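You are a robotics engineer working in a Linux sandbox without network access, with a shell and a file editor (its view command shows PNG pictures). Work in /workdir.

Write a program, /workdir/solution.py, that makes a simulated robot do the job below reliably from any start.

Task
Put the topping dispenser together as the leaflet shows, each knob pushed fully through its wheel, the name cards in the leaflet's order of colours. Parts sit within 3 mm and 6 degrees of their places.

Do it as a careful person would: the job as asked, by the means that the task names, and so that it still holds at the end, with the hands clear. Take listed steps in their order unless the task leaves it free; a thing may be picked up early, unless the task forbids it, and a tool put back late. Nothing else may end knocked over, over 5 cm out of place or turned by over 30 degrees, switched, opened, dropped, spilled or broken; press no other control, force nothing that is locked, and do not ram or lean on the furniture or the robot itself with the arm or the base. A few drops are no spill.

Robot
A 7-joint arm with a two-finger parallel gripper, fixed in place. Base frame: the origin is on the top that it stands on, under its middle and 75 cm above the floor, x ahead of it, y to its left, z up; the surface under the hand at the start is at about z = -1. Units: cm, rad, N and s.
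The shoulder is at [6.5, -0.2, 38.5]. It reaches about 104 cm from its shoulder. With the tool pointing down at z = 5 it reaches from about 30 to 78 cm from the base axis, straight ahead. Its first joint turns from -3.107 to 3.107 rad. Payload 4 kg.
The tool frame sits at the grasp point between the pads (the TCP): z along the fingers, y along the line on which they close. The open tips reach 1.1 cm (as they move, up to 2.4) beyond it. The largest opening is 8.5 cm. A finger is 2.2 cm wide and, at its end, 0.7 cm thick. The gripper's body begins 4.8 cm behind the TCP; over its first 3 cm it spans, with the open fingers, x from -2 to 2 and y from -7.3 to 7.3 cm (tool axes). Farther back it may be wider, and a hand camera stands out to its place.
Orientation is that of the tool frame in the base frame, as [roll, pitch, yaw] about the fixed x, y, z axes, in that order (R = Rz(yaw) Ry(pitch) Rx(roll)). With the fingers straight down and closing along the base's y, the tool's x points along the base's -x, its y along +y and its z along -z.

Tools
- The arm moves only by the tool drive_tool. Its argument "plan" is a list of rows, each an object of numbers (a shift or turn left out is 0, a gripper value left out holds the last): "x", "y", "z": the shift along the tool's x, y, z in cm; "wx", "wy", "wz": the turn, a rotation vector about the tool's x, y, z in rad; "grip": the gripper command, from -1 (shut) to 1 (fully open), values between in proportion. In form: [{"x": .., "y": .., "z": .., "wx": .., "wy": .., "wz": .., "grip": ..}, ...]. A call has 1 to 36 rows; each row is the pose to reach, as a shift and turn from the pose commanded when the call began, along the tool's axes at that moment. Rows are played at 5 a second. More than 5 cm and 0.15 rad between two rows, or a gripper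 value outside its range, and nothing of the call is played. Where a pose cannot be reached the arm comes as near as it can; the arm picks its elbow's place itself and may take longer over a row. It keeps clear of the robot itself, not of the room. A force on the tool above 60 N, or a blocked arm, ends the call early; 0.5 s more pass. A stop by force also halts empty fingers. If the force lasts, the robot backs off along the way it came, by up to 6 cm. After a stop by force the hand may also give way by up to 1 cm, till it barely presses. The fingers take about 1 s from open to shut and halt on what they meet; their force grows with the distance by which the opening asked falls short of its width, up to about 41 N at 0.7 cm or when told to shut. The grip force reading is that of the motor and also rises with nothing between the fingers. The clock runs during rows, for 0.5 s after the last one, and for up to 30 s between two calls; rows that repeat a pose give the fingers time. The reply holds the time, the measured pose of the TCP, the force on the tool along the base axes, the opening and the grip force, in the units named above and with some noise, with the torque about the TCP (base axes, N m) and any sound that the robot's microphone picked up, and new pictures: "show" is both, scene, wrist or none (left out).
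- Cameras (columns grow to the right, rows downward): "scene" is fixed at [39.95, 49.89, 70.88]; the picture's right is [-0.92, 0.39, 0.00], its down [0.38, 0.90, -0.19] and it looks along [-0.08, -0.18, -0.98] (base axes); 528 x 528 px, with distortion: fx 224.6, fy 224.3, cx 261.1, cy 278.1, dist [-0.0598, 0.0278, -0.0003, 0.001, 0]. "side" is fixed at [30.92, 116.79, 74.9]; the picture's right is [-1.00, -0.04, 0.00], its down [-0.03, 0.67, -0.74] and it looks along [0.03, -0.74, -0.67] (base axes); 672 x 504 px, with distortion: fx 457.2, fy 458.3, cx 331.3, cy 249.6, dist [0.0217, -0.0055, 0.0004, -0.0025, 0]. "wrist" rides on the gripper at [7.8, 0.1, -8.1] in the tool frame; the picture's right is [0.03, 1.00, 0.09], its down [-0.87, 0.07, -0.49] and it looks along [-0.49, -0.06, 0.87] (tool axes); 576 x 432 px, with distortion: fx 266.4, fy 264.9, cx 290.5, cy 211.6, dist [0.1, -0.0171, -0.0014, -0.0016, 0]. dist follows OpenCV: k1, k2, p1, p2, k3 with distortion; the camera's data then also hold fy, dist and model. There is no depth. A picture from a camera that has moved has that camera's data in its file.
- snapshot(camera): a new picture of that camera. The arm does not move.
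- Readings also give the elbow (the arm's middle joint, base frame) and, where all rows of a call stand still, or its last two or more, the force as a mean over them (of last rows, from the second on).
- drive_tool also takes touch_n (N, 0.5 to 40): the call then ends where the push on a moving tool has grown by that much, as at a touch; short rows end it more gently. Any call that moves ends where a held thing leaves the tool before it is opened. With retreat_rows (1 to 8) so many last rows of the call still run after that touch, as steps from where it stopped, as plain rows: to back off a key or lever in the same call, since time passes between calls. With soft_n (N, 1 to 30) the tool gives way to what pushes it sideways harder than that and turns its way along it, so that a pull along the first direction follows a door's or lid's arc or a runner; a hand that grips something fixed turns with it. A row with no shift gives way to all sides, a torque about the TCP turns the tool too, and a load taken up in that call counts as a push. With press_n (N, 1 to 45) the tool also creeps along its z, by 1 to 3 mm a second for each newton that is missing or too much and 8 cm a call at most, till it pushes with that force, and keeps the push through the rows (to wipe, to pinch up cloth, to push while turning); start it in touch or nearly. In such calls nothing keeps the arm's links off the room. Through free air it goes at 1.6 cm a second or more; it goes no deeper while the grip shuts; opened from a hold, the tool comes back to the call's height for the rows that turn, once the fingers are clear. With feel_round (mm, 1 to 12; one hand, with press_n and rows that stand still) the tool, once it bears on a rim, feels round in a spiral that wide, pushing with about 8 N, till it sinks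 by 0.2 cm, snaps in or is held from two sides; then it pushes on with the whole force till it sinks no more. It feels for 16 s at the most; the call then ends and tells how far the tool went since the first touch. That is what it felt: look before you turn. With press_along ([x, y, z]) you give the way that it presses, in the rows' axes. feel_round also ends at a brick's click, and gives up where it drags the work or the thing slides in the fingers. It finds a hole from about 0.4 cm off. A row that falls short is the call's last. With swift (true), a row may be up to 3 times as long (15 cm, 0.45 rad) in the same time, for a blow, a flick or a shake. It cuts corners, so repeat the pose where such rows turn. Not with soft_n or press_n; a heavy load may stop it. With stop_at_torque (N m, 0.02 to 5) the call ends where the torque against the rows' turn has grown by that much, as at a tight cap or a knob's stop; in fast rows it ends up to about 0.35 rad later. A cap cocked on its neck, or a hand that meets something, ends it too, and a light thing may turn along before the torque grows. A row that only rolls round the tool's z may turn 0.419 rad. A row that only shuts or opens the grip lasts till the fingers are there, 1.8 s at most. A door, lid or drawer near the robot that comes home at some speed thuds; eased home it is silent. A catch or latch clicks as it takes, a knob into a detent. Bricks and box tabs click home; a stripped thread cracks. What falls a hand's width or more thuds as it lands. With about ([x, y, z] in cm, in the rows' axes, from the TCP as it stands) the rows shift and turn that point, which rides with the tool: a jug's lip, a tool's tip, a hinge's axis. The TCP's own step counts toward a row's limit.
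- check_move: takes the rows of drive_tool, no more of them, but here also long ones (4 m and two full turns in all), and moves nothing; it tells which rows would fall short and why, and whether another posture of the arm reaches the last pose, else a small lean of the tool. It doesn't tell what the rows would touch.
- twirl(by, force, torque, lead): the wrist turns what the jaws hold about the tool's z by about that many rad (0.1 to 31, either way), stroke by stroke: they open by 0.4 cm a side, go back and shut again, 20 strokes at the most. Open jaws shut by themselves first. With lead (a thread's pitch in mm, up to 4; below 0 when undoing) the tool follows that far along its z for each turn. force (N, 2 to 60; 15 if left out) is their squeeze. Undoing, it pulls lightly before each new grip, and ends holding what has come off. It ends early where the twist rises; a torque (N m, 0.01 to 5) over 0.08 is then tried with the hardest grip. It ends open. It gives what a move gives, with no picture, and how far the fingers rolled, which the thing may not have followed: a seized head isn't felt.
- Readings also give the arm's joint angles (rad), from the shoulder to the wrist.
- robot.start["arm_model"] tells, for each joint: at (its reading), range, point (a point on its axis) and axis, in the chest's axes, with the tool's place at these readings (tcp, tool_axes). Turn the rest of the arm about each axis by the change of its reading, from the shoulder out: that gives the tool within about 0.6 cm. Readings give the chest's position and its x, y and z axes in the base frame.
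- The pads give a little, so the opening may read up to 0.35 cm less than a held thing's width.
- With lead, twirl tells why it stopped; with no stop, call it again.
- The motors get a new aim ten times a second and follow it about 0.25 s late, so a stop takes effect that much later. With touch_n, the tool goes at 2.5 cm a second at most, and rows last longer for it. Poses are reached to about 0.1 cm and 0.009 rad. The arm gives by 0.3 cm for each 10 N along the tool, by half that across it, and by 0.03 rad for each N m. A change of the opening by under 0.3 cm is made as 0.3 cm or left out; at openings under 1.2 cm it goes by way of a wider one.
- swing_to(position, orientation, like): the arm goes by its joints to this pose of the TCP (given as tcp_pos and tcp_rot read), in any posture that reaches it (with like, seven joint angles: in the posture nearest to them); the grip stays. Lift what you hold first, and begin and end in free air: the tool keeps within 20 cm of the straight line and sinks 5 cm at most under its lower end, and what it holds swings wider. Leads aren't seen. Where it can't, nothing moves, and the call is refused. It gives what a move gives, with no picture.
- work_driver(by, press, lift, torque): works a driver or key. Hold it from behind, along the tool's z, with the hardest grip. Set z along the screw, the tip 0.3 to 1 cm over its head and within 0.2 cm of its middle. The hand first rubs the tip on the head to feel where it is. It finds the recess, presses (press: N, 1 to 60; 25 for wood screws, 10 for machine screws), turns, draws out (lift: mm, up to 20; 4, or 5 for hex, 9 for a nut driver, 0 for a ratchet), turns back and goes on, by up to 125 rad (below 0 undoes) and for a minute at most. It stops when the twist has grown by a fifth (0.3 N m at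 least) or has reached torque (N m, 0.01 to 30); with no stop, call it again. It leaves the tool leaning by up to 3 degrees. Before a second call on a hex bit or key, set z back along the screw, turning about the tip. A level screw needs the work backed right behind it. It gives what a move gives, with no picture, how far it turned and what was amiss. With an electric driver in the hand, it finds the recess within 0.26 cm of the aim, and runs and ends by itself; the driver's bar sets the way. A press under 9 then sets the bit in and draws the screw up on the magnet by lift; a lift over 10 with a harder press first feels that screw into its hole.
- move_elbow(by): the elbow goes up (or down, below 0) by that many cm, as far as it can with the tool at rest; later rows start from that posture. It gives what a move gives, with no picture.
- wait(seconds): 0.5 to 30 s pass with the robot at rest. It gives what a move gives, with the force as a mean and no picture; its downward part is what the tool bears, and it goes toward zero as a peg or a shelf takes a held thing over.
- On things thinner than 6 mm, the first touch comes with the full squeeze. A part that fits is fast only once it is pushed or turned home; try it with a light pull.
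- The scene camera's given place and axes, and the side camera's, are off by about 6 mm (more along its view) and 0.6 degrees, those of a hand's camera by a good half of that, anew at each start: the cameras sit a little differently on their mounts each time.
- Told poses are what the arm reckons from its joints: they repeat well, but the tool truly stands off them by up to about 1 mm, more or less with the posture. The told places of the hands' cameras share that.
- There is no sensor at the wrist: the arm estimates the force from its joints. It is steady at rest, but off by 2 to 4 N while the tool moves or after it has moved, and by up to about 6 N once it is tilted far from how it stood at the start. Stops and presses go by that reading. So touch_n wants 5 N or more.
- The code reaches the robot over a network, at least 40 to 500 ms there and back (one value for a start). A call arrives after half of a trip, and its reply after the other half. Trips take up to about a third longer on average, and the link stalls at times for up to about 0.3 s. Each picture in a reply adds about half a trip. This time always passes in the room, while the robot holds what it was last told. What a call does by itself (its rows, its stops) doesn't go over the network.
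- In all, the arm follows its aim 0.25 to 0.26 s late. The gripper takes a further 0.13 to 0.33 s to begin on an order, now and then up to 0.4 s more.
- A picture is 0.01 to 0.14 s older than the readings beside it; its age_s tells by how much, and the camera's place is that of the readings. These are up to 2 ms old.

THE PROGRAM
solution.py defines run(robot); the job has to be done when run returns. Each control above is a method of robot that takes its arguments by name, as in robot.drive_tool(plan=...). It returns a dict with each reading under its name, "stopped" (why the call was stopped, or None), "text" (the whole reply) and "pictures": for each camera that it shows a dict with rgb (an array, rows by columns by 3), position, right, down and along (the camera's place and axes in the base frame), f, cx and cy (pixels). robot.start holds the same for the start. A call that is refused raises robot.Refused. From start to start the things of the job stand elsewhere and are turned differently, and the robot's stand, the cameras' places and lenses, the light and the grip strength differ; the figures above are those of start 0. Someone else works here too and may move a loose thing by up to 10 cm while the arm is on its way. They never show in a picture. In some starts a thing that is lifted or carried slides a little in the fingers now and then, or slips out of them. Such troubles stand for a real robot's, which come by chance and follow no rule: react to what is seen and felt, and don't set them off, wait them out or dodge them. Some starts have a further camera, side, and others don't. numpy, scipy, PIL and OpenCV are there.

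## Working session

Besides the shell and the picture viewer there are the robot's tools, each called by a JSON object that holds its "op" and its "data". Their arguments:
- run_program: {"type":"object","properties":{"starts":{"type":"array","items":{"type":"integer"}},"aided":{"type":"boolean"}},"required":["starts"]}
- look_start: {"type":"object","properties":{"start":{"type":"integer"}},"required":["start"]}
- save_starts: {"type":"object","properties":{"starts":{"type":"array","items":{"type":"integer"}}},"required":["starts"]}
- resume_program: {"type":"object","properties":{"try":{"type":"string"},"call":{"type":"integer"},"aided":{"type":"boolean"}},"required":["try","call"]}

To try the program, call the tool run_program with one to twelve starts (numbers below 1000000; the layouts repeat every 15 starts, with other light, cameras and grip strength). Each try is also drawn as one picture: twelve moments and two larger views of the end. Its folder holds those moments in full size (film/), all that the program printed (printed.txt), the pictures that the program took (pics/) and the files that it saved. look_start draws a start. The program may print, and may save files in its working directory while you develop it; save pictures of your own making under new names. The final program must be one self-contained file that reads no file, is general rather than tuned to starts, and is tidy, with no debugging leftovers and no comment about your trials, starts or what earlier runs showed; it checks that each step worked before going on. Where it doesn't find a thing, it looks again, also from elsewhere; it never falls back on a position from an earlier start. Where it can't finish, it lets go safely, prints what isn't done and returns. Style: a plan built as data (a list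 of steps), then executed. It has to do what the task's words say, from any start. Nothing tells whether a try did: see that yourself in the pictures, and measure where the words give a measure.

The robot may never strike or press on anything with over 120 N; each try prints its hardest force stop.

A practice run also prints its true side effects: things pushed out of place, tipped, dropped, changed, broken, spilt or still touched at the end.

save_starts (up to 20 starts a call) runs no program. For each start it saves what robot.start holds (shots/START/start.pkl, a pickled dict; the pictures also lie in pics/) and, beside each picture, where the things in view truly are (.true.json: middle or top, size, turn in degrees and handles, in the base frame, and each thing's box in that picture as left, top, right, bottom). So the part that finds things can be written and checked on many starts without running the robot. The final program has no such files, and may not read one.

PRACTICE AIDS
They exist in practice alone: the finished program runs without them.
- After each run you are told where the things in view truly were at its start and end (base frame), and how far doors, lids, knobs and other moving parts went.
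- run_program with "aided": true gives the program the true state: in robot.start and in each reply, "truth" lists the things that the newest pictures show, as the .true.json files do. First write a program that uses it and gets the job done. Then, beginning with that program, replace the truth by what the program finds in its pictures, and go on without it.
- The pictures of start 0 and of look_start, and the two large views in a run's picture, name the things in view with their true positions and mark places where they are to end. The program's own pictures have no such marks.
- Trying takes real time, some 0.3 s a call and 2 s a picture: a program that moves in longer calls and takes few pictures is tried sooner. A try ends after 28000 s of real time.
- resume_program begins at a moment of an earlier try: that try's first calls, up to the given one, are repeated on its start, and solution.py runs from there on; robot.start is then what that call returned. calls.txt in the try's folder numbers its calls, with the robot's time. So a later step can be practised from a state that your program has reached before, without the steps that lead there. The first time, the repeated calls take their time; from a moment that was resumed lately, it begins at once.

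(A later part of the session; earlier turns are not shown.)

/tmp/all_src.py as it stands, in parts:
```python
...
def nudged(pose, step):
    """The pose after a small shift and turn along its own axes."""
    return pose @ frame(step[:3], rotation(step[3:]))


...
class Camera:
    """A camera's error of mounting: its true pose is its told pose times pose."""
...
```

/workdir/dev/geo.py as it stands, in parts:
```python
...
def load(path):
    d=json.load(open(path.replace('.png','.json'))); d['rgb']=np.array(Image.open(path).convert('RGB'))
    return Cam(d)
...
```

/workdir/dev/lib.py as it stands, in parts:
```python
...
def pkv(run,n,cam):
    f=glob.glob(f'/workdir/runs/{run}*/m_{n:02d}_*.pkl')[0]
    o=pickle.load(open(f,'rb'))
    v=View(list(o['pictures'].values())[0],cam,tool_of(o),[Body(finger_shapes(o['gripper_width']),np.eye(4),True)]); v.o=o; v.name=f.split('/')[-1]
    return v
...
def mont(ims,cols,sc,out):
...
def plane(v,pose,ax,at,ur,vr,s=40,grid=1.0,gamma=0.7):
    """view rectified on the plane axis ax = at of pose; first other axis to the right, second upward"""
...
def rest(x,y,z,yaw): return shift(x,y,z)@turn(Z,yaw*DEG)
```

{"op": "run_program", "data": {"starts": [15,16,17,18]}}

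```text
start 15: the program ran to its end; ended at 15 s after 15 calls; force stops 0; side effects: none; picture: runs/009_start15/film.png
truly, at the start (base frame, cm): topping dispenser stand middle [27.9, 28.1, 3.3], turned 101.0 degrees; crumb catcher middle [40.9, 36.1, -0.2], turned 104.0 degrees; granola name card middle [22.5, 56.2, 1.1], turned 107.0 degrees; wheel chute middle [11.3, 48.4, 2.3], turned 77.0 degrees; portion wheel middle [39.1, 63.4, 1.1], turned 90.0 degrees; dispenser knob middle [28.0, 60.0, 1.3], turned 58.0 degrees; topping hopper middle [55.9, -3.0, 4.8], turned 91.0 degrees; hopper lid middle [48.1, 14.1, 0.7], turned 123.0 degrees; raisins name card middle [20.2, 63.5, 1.1], turned -73.0 degrees; wheel chute middle [8.5, 60.3, 2.3], turned 85.0 degrees; portion wheel middle [37.9, 70.3, 1.1], turned 115.0 degrees; dispenser knob middle [25.8, 66.4, 1.3], turned 98.0 degrees; topping hopper middle [42.0, -8.4, 4.8], turned 98.0 degrees; hopper lid middle [36.8, 2.7, 0.7], turned 76.0 degrees; almonds name card middle [17.9, 70.7, 1.1], turned 107.0 degrees; wheel chute middle [9.6, 72.6, 2.3], turned 130.0 degrees
truly, at the end (base frame, cm): topping dispenser stand middle [27.9, 28.1, 3.3], turned 101.0 degrees; crumb catcher middle [40.9, 36.1, -0.2], turned 104.0 degrees; granola name card middle [22.5, 56.2, 1.1], turned 107.0 degrees; wheel chute middle [11.3, 48.4, 2.3], turned 77.0 degrees; portion wheel middle [39.1, 63.4, 1.1], turned 90.0 degrees; dispenser knob middle [28.0, 60.0, 1.3], turned 58.0 degrees; topping hopper middle [55.9, -3.0, 4.8], turned 91.0 degrees; hopper lid middle [48.1, 14.1, 0.7], turned 123.0 degrees; raisins name card middle [20.2, 63.5, 1.1], turned -73.0 degrees; wheel chute middle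 [8.5, 60.3, 2.3], turned 85.0 degrees; portion wheel middle [37.9, 70.3, 1.1], turned 115.0 degrees; dispenser knob middle [25.8, 66.4, 1.3], turned 98.0 degrees; topping hopper middle [42.0, -8.4, 4.8], turned 98.0 degrees; hopper lid middle [36.8, 2.7, 0.7], turned 76.0 degrees; almonds name card middle [17.9, 70.7, 1.1], turned 107.0 degrees; wheel chute middle [9.6, 72.6, 2.3], turned 130.0 degrees
True 2.5 [ 1.15   0.481  1.215 -0.259  1.491  1.756] [ 0.93   0.513 -0.389  1.201 -0.073  1.47   1.613] [0.089 0.002] None
True 1.9 [ 0.714  0.481  1.215 -0.259  1.491  1.756] [ 0.552  0.497 -0.276  1.211 -0.133  1.47   1.662] [0.096 0.003] None
True 1.9 [ 0.277  0.481  1.215 -0.259  1.491  1.756] [ 0.206  0.485 -0.117  1.211 -0.208  1.484  1.716] [0.069 0.005] None
True 1.9 [-0.159  0.481  1.215 -0.259  1.491  1.756] [-0.134  0.482  0.044  1.211 -0.276  1.497  1.777] [0.146 0.006] None
True 1.9 [-0.595  0.481  1.215 -0.259  1.491  1.756] [-0.475  0.475  0.211  1.23  -0.354  1.51   1.831] [0.146 0.004] None
True 2.0 [-1.032  0.481  1.215 -0.259  1.491  1.756] [-0.838  0.487  0.339  1.223 -0.41   1.532  1.873] [0.09  0.003] None
True 2.0 [-1.468  0.481  1.215 -0.259  1.491  1.756] [-1.189  0.503  0.494  1.223 -0.478  1.562  1.936] [0.063 0.006] None

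start 16: the program ran to its end; ended at 15 s after 15 calls; force stops 0; side effects: none; picture: runs/009_start16/film.png
truly, at the start (base frame, cm): topping dispenser stand middle [28.4, 21.9, 4.0], turned 84.0 degrees; crumb catcher middle [50.3, 18.8, 0.5], turned 85.0 degrees; granola name card middle [35.8, 53.5, 1.8], turned 81.0 degrees; wheel chute middle [24.2, 47.5, 3.0], turned 94.0 degrees; portion wheel middle [22.6, 66.7, 1.8], turned 70.0 degrees; dispenser knob middle [39.9, 44.1, 2.0], turned 102.0 degrees; topping hopper middle [52.4, -19.1, 5.5], turned 91.0 degrees; hopper lid middle [51.0, -7.4, 1.4], turned 87.0 degrees; raisins name card middle [34.5, 46.0, 1.8], turned -99.0 degrees; wheel chute middle [29.2, 55.5, 3.0], turned 62.0 degrees; portion wheel middle [53.4, 56.4, 1.8], turned 104.0 degrees; dispenser knob middle [41.3, 50.6, 2.0], turned 98.0 degrees; topping hopper middle [38.7, -15.8, 5.5], turned 95.0 degrees; hopper lid middle [39.9, -2.9, 1.4], turned 78.0 degrees; almonds name card middle [37.0, 61.0, 1.8], turned 81.0 degrees; wheel chute middle [54.7, 44.6, 3.0], turned 73.0 degrees
truly, at the end (base frame, cm): topping dispenser stand middle [28.4, 21.9, 4.0], turned 84.0 degrees; crumb catcher middle [50.3, 18.8, 0.5], turned 85.0 degrees; granola name card middle [35.8, 53.5, 1.8], turned 81.0 degrees; wheel chute middle [24.2, 47.5, 3.0], turned 94.0 degrees; portion wheel middle [22.6, 66.7, 1.8], turned 70.0 degrees; dispenser knob middle [39.9, 44.1, 2.0], turned 102.0 degrees; topping hopper middle [52.4, -19.1, 5.5], turned 91.0 degrees; hopper lid middle [51.0, -7.4, 1.4], turned 87.0 degrees; raisins name card middle [34.5, 46.0, 1.8], turned -99.0 degrees; wheel chute middle [29.2, 55.5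, 3.0], turned 62.0 degrees; portion wheel middle [53.4, 56.4, 1.8], turned 104.0 degrees; dispenser knob middle [41.3, 50.6, 2.0], turned 98.0 degrees; topping hopper middle [38.7, -15.8, 5.5], turned 95.0 degrees; hopper lid middle [39.9, -2.9, 1.4], turned 78.0 degrees; almonds name card middle [37.0, 61.0, 1.8], turned 81.0 degrees; wheel chute middle [54.7, 44.6, 3.0], turned 73.0 degrees
True 1.4 [ 1.15   0.481  1.215 -0.259  1.491  1.756] [ 1.07   0.485 -0.138  1.213 -0.192  1.478  1.712] [0.027 0.006] None
True 2.2 [ 0.714  0.481  1.215 -0.259  1.491  1.756] [ 0.738  0.476  0.051  1.222 -0.286  1.494  1.777] [0.133 0.006] None
True 2.0 [ 0.277  0.481  1.215 -0.259  1.491  1.756] [ 0.396  0.483  0.206  1.213 -0.347  1.52   1.826] [0.058 0.005] None
True 2.1 [-0.159  0.481  1.215 -0.259  1.491  1.756] [ 0.04   0.485  0.349  1.229 -0.415  1.532  1.88 ] [0.075 0.003] None
True 2.0 [-0.595  0.481  1.215 -0.259  1.491  1.756] [-0.319  0.501  0.485  1.225 -0.476  1.56   1.927] [0.051 0.004] None
True 2.2 [-1.032  0.481  1.215 -0.259  1.491  1.756] [-0.675  0.517  0.627  1.232 -0.532  1.581  1.972] [0.013 0.006] None
True 2.1 [-1.468  0.481  1.215 -0.259  1.491  1.756] [-1.044  0.541  0.771  1.241 -0.609  1.616  2.032] [0.034 0.006] None

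start 17: the program ran to its end; ended at 21 s after 15 calls; force stops 0; side effects: none; picture: runs/009_start17/film.png
truly, at the start (base frame, cm): topping dispenser stand middle [36.2, 12.7, 4.3], turned 46.0 degrees; crumb catcher middle [56.3, 0.2, 0.8], turned 55.0 degrees; granola name card middle [66.5, 37.0, 2.1], turned -127.0 degrees; wheel chute middle [83.8, 28.5, 3.3], turned 58.0 degrees; portion wheel middle [54.6, 39.5, 2.1], turned 27.0 degrees; dispenser knob middle [64.1, 21.9, 2.2], turned 57.0 degrees; topping hopper middle [33.7, -33.9, 5.7], turned 60.0 degrees; hopper lid middle [44.6, -23.7, 1.6], turned 33.0 degrees; raisins name card middle [61.9, 30.9, 2.1], turned 53.0 degrees; wheel chute middle [75.3, 14.3, 3.3], turned 13.0 degrees; portion wheel middle [81.6, 22.1, 2.1], turned 58.0 degrees; dispenser knob middle [67.2, 26.0, 2.2], turned 51.0 degrees; topping hopper middle [23.5, -29.6, 5.7], turned 47.0 degrees; hopper lid middle [34.5, -16.7, 1.6], turned 55.0 degrees; almonds name card middle [57.3, 24.8, 2.1], turned 53.0 degrees; wheel chute middle [62.5, 45.6, 3.3], turned 89.0 degrees
truly, at the end (base frame, cm): topping dispenser stand middle [36.2, 12.7, 4.3], turned 46.0 degrees; crumb catcher middle [56.3, 0.2, 0.8], turned 55.0 degrees; granola name card middle [66.5, 37.0, 2.1], turned -127.0 degrees; wheel chute middle [83.8, 28.5, 3.3], turned 58.0 degrees; portion wheel middle [54.6, 39.5, 2.1], turned 27.0 degrees; dispenser knob middle [64.1, 21.9, 2.2], turned 57.0 degrees; topping hopper middle [33.7, -33.9, 5.7], turned 60.0 degrees; hopper lid middle [44.6, -23.7, 1.6], turned 33.0 degrees; raisins name card middle [61.9, 30.9, 2.1], turned 53.0 degrees; wheel chute middle [75.3, 14.3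, 3.3], turned 13.0 degrees; portion wheel middle [81.6, 22.1, 2.1], turned 58.0 degrees; dispenser knob middle [67.2, 26.0, 2.2], turned 51.0 degrees; topping hopper middle [23.5, -29.6, 5.7], turned 47.0 degrees; hopper lid middle [34.5, -16.7, 1.6], turned 55.0 degrees; almonds name card middle [57.3, 24.8, 2.1], turned 53.0 degrees; wheel chute middle [62.5, 45.6, 3.3], turned 89.0 degrees
True 3.8 [-1.15   0.481  1.215  0.259  1.491 -1.756] [-0.698  0.559  0.826  1.23  -0.138  1.475 -1.431] [0.098 0.004] None
True 2.6 [-0.714  0.481  1.215  0.259  1.491 -1.756] [-0.319  0.531  0.709  1.23  -0.077  1.47  -1.484] [0.109 0.003] None
True 2.7 [-0.277  0.481  1.215  0.259  1.491 -1.756] [ 0.056  0.513  0.581  1.229 -0.005  1.464 -1.543] [0.075 0.005] None
True 2.5 [ 0.159  0.481  1.215  0.259  1.491 -1.756] [ 0.408  0.49   0.442  1.232  0.056  1.459 -1.593] [0.079 0.007] None
True 2.5 [ 0.595  0.481  1.215  0.259  1.491 -1.756] [ 0.764  0.483  0.293  1.222  0.127  1.473 -1.651] [0.069 0.001] None
True 2.7 [ 1.032  0.481  1.215  0.259  1.491 -1.756] [ 1.11   0.483  0.143  1.21   0.195  1.487 -1.707] [0.116 0.006] None
True 2.7 [ 1.468  0.481  1.215  0.259  1.491 -1.756] [ 1.456  0.478 -0.014  1.218  0.262  1.491 -1.758] [0.106 0.004] None

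start 18: the program ran to its end; ended at 21 s after 15 calls; force stops 0; side effects: none; picture: runs/009_start18/film.png
truly, at the start (base frame, cm): topping dispenser stand middle [28.1, 13.4, 4.3], turned 88.0 degrees; crumb catcher middle [49.3, 15.3, 0.8], turned 98.0 degrees; granola name card middle [31.6, 46.4, 2.1], turned -88.0 degrees; wheel chute middle [26.1, 38.5, 3.3], turned 99.0 degrees; portion wheel middle [51.5, 39.2, 2.0], turned 81.0 degrees; dispenser knob middle [39.4, 46.2, 2.2], turned 101.0 degrees; topping hopper middle [53.3, -22.7, 5.7], turned 75.0 degrees; hopper lid middle [49.5, -7.4, 1.6], turned 76.0 degrees; raisins name card middle [31.0, 61.6, 2.1], turned -88.0 degrees; wheel chute middle [20.8, 49.4, 3.3], turned 65.0 degrees; portion wheel middle [19.3, 62.3, 2.0], turned 96.0 degrees; dispenser knob middle [37.5, 52.0, 2.2], turned 87.0 degrees; topping hopper middle [35.5, -21.6, 5.7], turned 96.0 degrees; hopper lid middle [37.2, -10.5, 1.6], turned 90.0 degrees; almonds name card middle [31.3, 54.0, 2.1], turned -88.0 degrees; wheel chute middle [51.5, 46.5, 3.3], turned 73.0 degrees
truly, at the end (base frame, cm): topping dispenser stand middle [28.1, 13.4, 4.3], turned 88.0 degrees; crumb catcher middle [49.3, 15.3, 0.8], turned 98.0 degrees; granola name card middle [31.6, 46.4, 2.1], turned -88.0 degrees; wheel chute middle [26.1, 38.5, 3.3], turned 99.0 degrees; portion wheel middle [51.5, 39.2, 2.0], turned 81.0 degrees; dispenser knob middle [39.4, 46.2, 2.2], turned 101.0 degrees; topping hopper middle [53.3, -22.7, 5.7], turned 75.0 degrees; hopper lid middle [49.5, -7.4, 1.6], turned 76.0 degrees; raisins name card middle [31.0, 61.6, 2.1], turned -88.0 degrees; wheel chute middle [20.8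, 49.4, 3.3], turned 65.0 degrees; portion wheel middle [19.3, 62.3, 2.0], turned 96.0 degrees; dispenser knob middle [37.5, 52.0, 2.2], turned 87.0 degrees; topping hopper middle [35.5, -21.6, 5.7], turned 96.0 degrees; hopper lid middle [37.2, -10.5, 1.6], turned 90.0 degrees; almonds name card middle [31.3, 54.0, 2.1], turned -88.0 degrees; wheel chute middle [51.5, 46.5, 3.3], turned 73.0 degrees
True 1.8 [ 1.15   0.481  1.215 -0.259  1.491  1.756] [ 1.089  0.489 -0.103  1.208 -0.209  1.487  1.723] [0.116 0.006] None
True 2.9 [ 0.714  0.481  1.215 -0.259  1.491  1.756] [ 0.759  0.476  0.086  1.223 -0.302  1.497  1.792] [0.094 0.005] None
True 2.9 [ 0.277  0.481  1.215 -0.259  1.491  1.756] [ 0.412  0.48   0.237  1.223 -0.363  1.52   1.838] [0.098 0.004] None
True 2.9 [-0.159  0.481  1.215 -0.259  1.491  1.756] [ 0.061  0.483  0.382  1.232 -0.429  1.534  1.895] [0.105 0.007] None
True 2.9 [-0.595  0.481  1.215 -0.259  1.491  1.756] [-0.304  0.503  0.515  1.229 -0.487  1.562  1.936] [0.041 0.001] None
True 2.8 [-1.032  0.481  1.215 -0.259  1.491  1.756] [-0.668  0.52   0.649  1.234 -0.548  1.59   1.983] [0.088 0.003] None
True 3.0 [-1.468  0.481  1.215 -0.259  1.491  1.756] [-1.026  0.545  0.799  1.243 -0.62   1.621  2.039] [0.099 0.004] None
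```

```bash
cd /workdir; ls -la --time-style=full-iso runs/009_start1[5-8]/m_0[07]*; python3 - <<'E'
import sys; sys.path.insert(0,'dev')
from lib import *
cam=Camera()
mont([pkv(r,n,cam).rgb for r in ('009_start15','009_start17') for n in range(1,7)],3,0.9,'a.png')
E
```

```text
-rw-r--r-- 1 agent agent 2602275 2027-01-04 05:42:06.698893291 +0000 runs/009_start15/m_00_start.pkl
-rw-r--r-- 1 agent agent  748158 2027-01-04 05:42:19.827763265 +0000 runs/009_start15/m_07_survey.pkl
-rw-r--r-- 1 agent agent 2602272 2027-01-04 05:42:06.700463853 +0000 runs/009_start16/m_00_start.pkl
-rw-r--r-- 1 agent agent  748158 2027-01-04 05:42:19.842017353 +0000 runs/009_start16/m_07_survey.pkl
-rw-r--r-- 1 agent agent 2602272 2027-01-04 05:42:06.700463853 +0000 runs/009_start17/m_00_start.pkl
-rw-r--r-- 1 agent agent  748158 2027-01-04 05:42:21.942006981 +0000 runs/009_start17/m_07_survey.pkl
-rw-r--r-- 1 agent agent 2602274 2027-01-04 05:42:06.705146826 +0000 runs/009_start18/m_00_start.pkl
-rw-r--r-- 1 agent agent  748161 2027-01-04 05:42:22.261219245 +0000 runs/009_start18/m_07_survey.pkl
```

View /workdir/v/a.png

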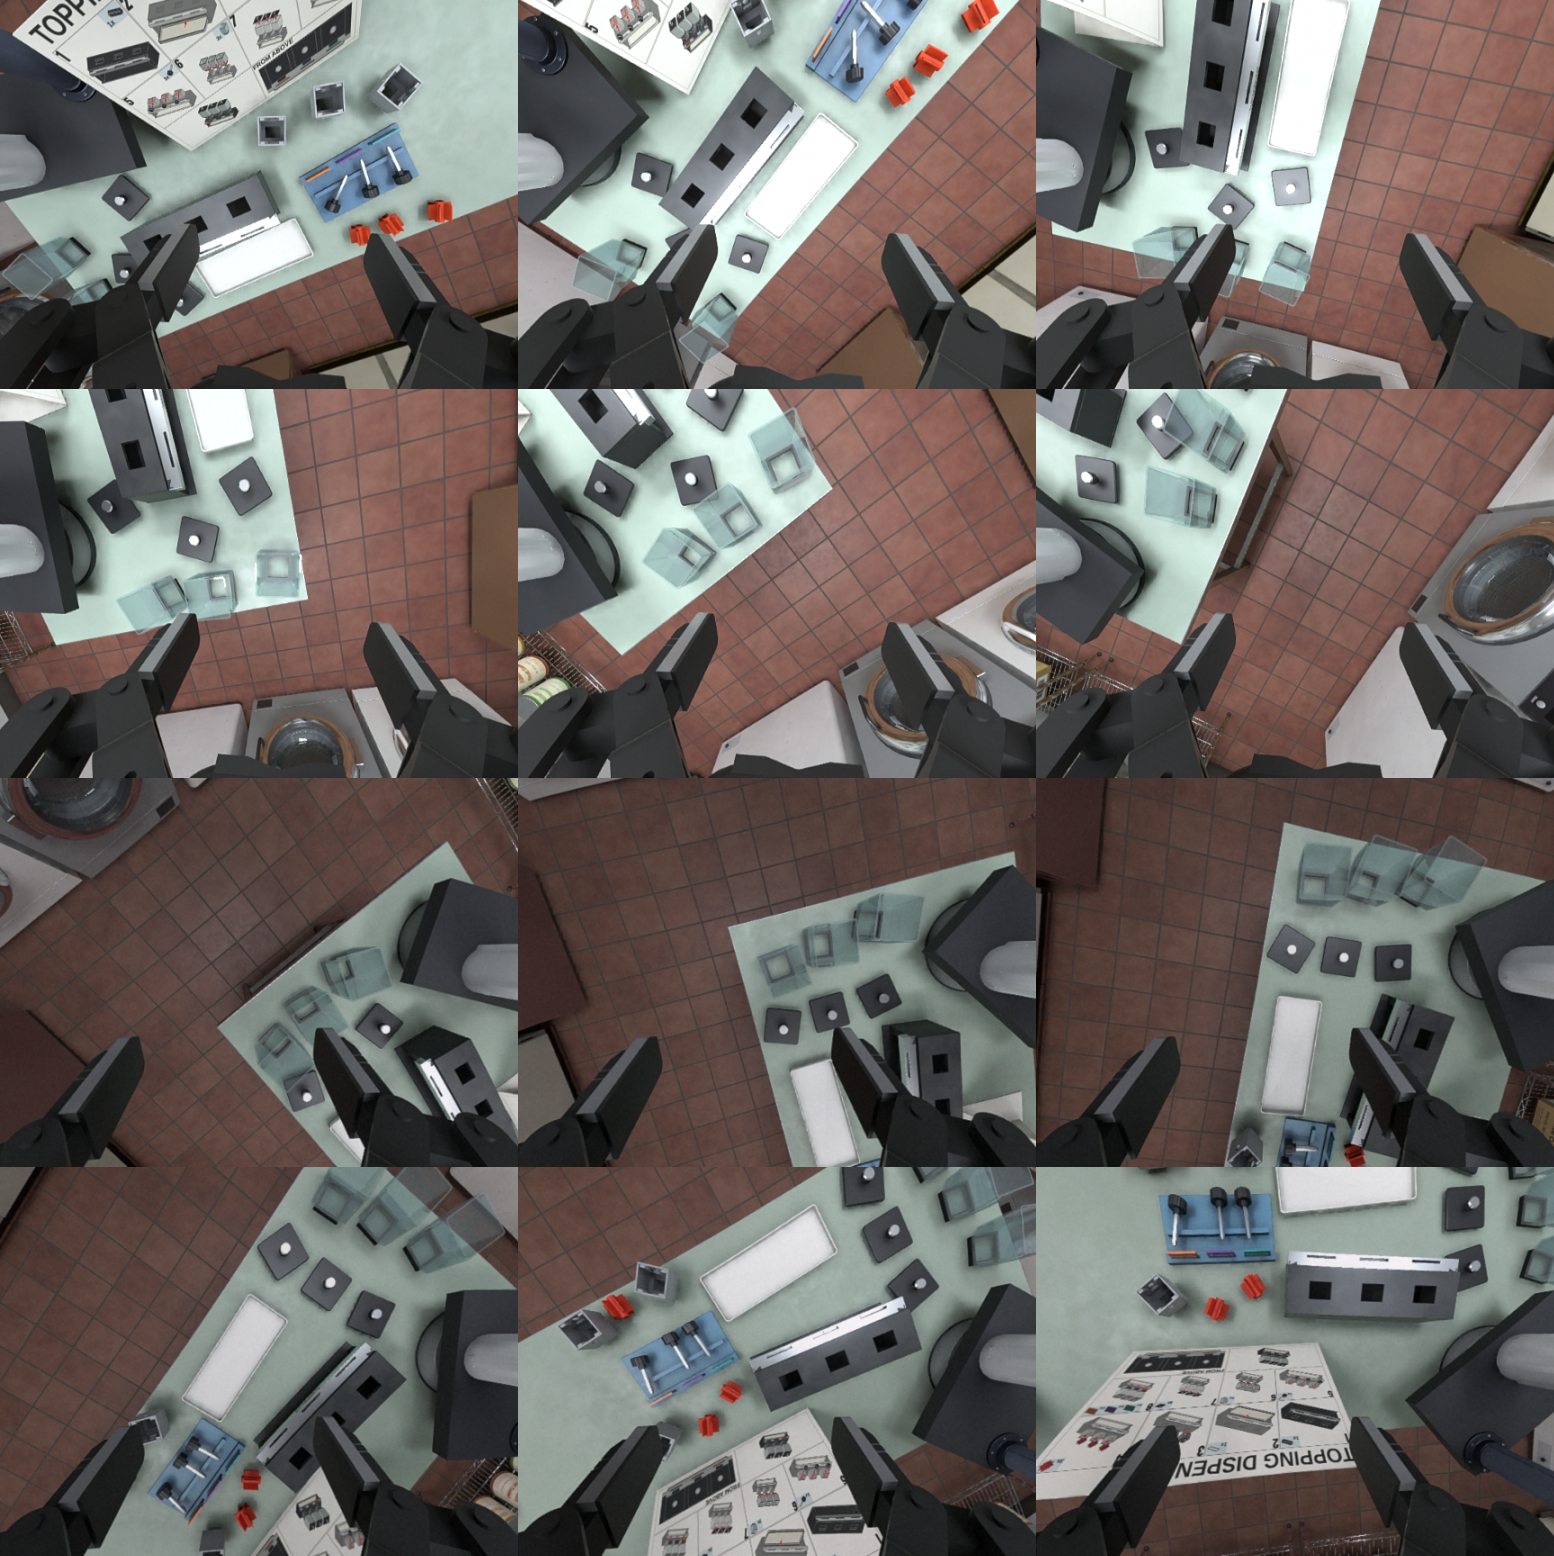

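```bash
cd /workdir; python3 - <<'E'
import sys; sys.path.insert(0,'dev')
from lib import *
cam=Camera(); cam.pose=nudged(np.eye(4),np.array([-0.207,-0.161,-0.65,0.006,0.008,0.003]))
T={}
for f in glob.glob(f'/workdir/shots/14/pics/*.true.json'):
    for t in json.load(open(f))['things']: T[(t['name'],tuple(t['centre']))]=t
for t in T.values():
    if 'card' in t['name'] or 'knob' in t['name']: print(t['name'],t['centre'],t['yaw'])
mid=[t for t in T.values() if 'raisins' in t['name']][0]
P=rest(mid['centre'][0],mid['centre'][1],-0.3,mid['yaw']%180)
ims=[plane(pkv('008',6,cam),P,2,0.6,(-14,14),(-15,3),s=27),plane(pkv('008',4,cam),P,2,0.6,(-14,14),(-15,3),s=27),plane(pkv('008',6,cam),P,2,1.6,(-14,14),(-15,3),s=27),plane(pkv('008',5,cam),P,2,1.6,(-14,14),(-15,3),s=27)]
mont(ims,2,1,'a.png')
E
```

```text
granola name card [27.1, 50.2, 1.8] -82.0
dispenser knob [33.2, 50.3, 2.0] 111.0
raisins name card [26.1, 57.7, 1.8] 96.0
dispenser knob [32.7, 58.6, 2.0] 98.0
almonds name card [25.1, 65.2, 1.8] -82.0
```

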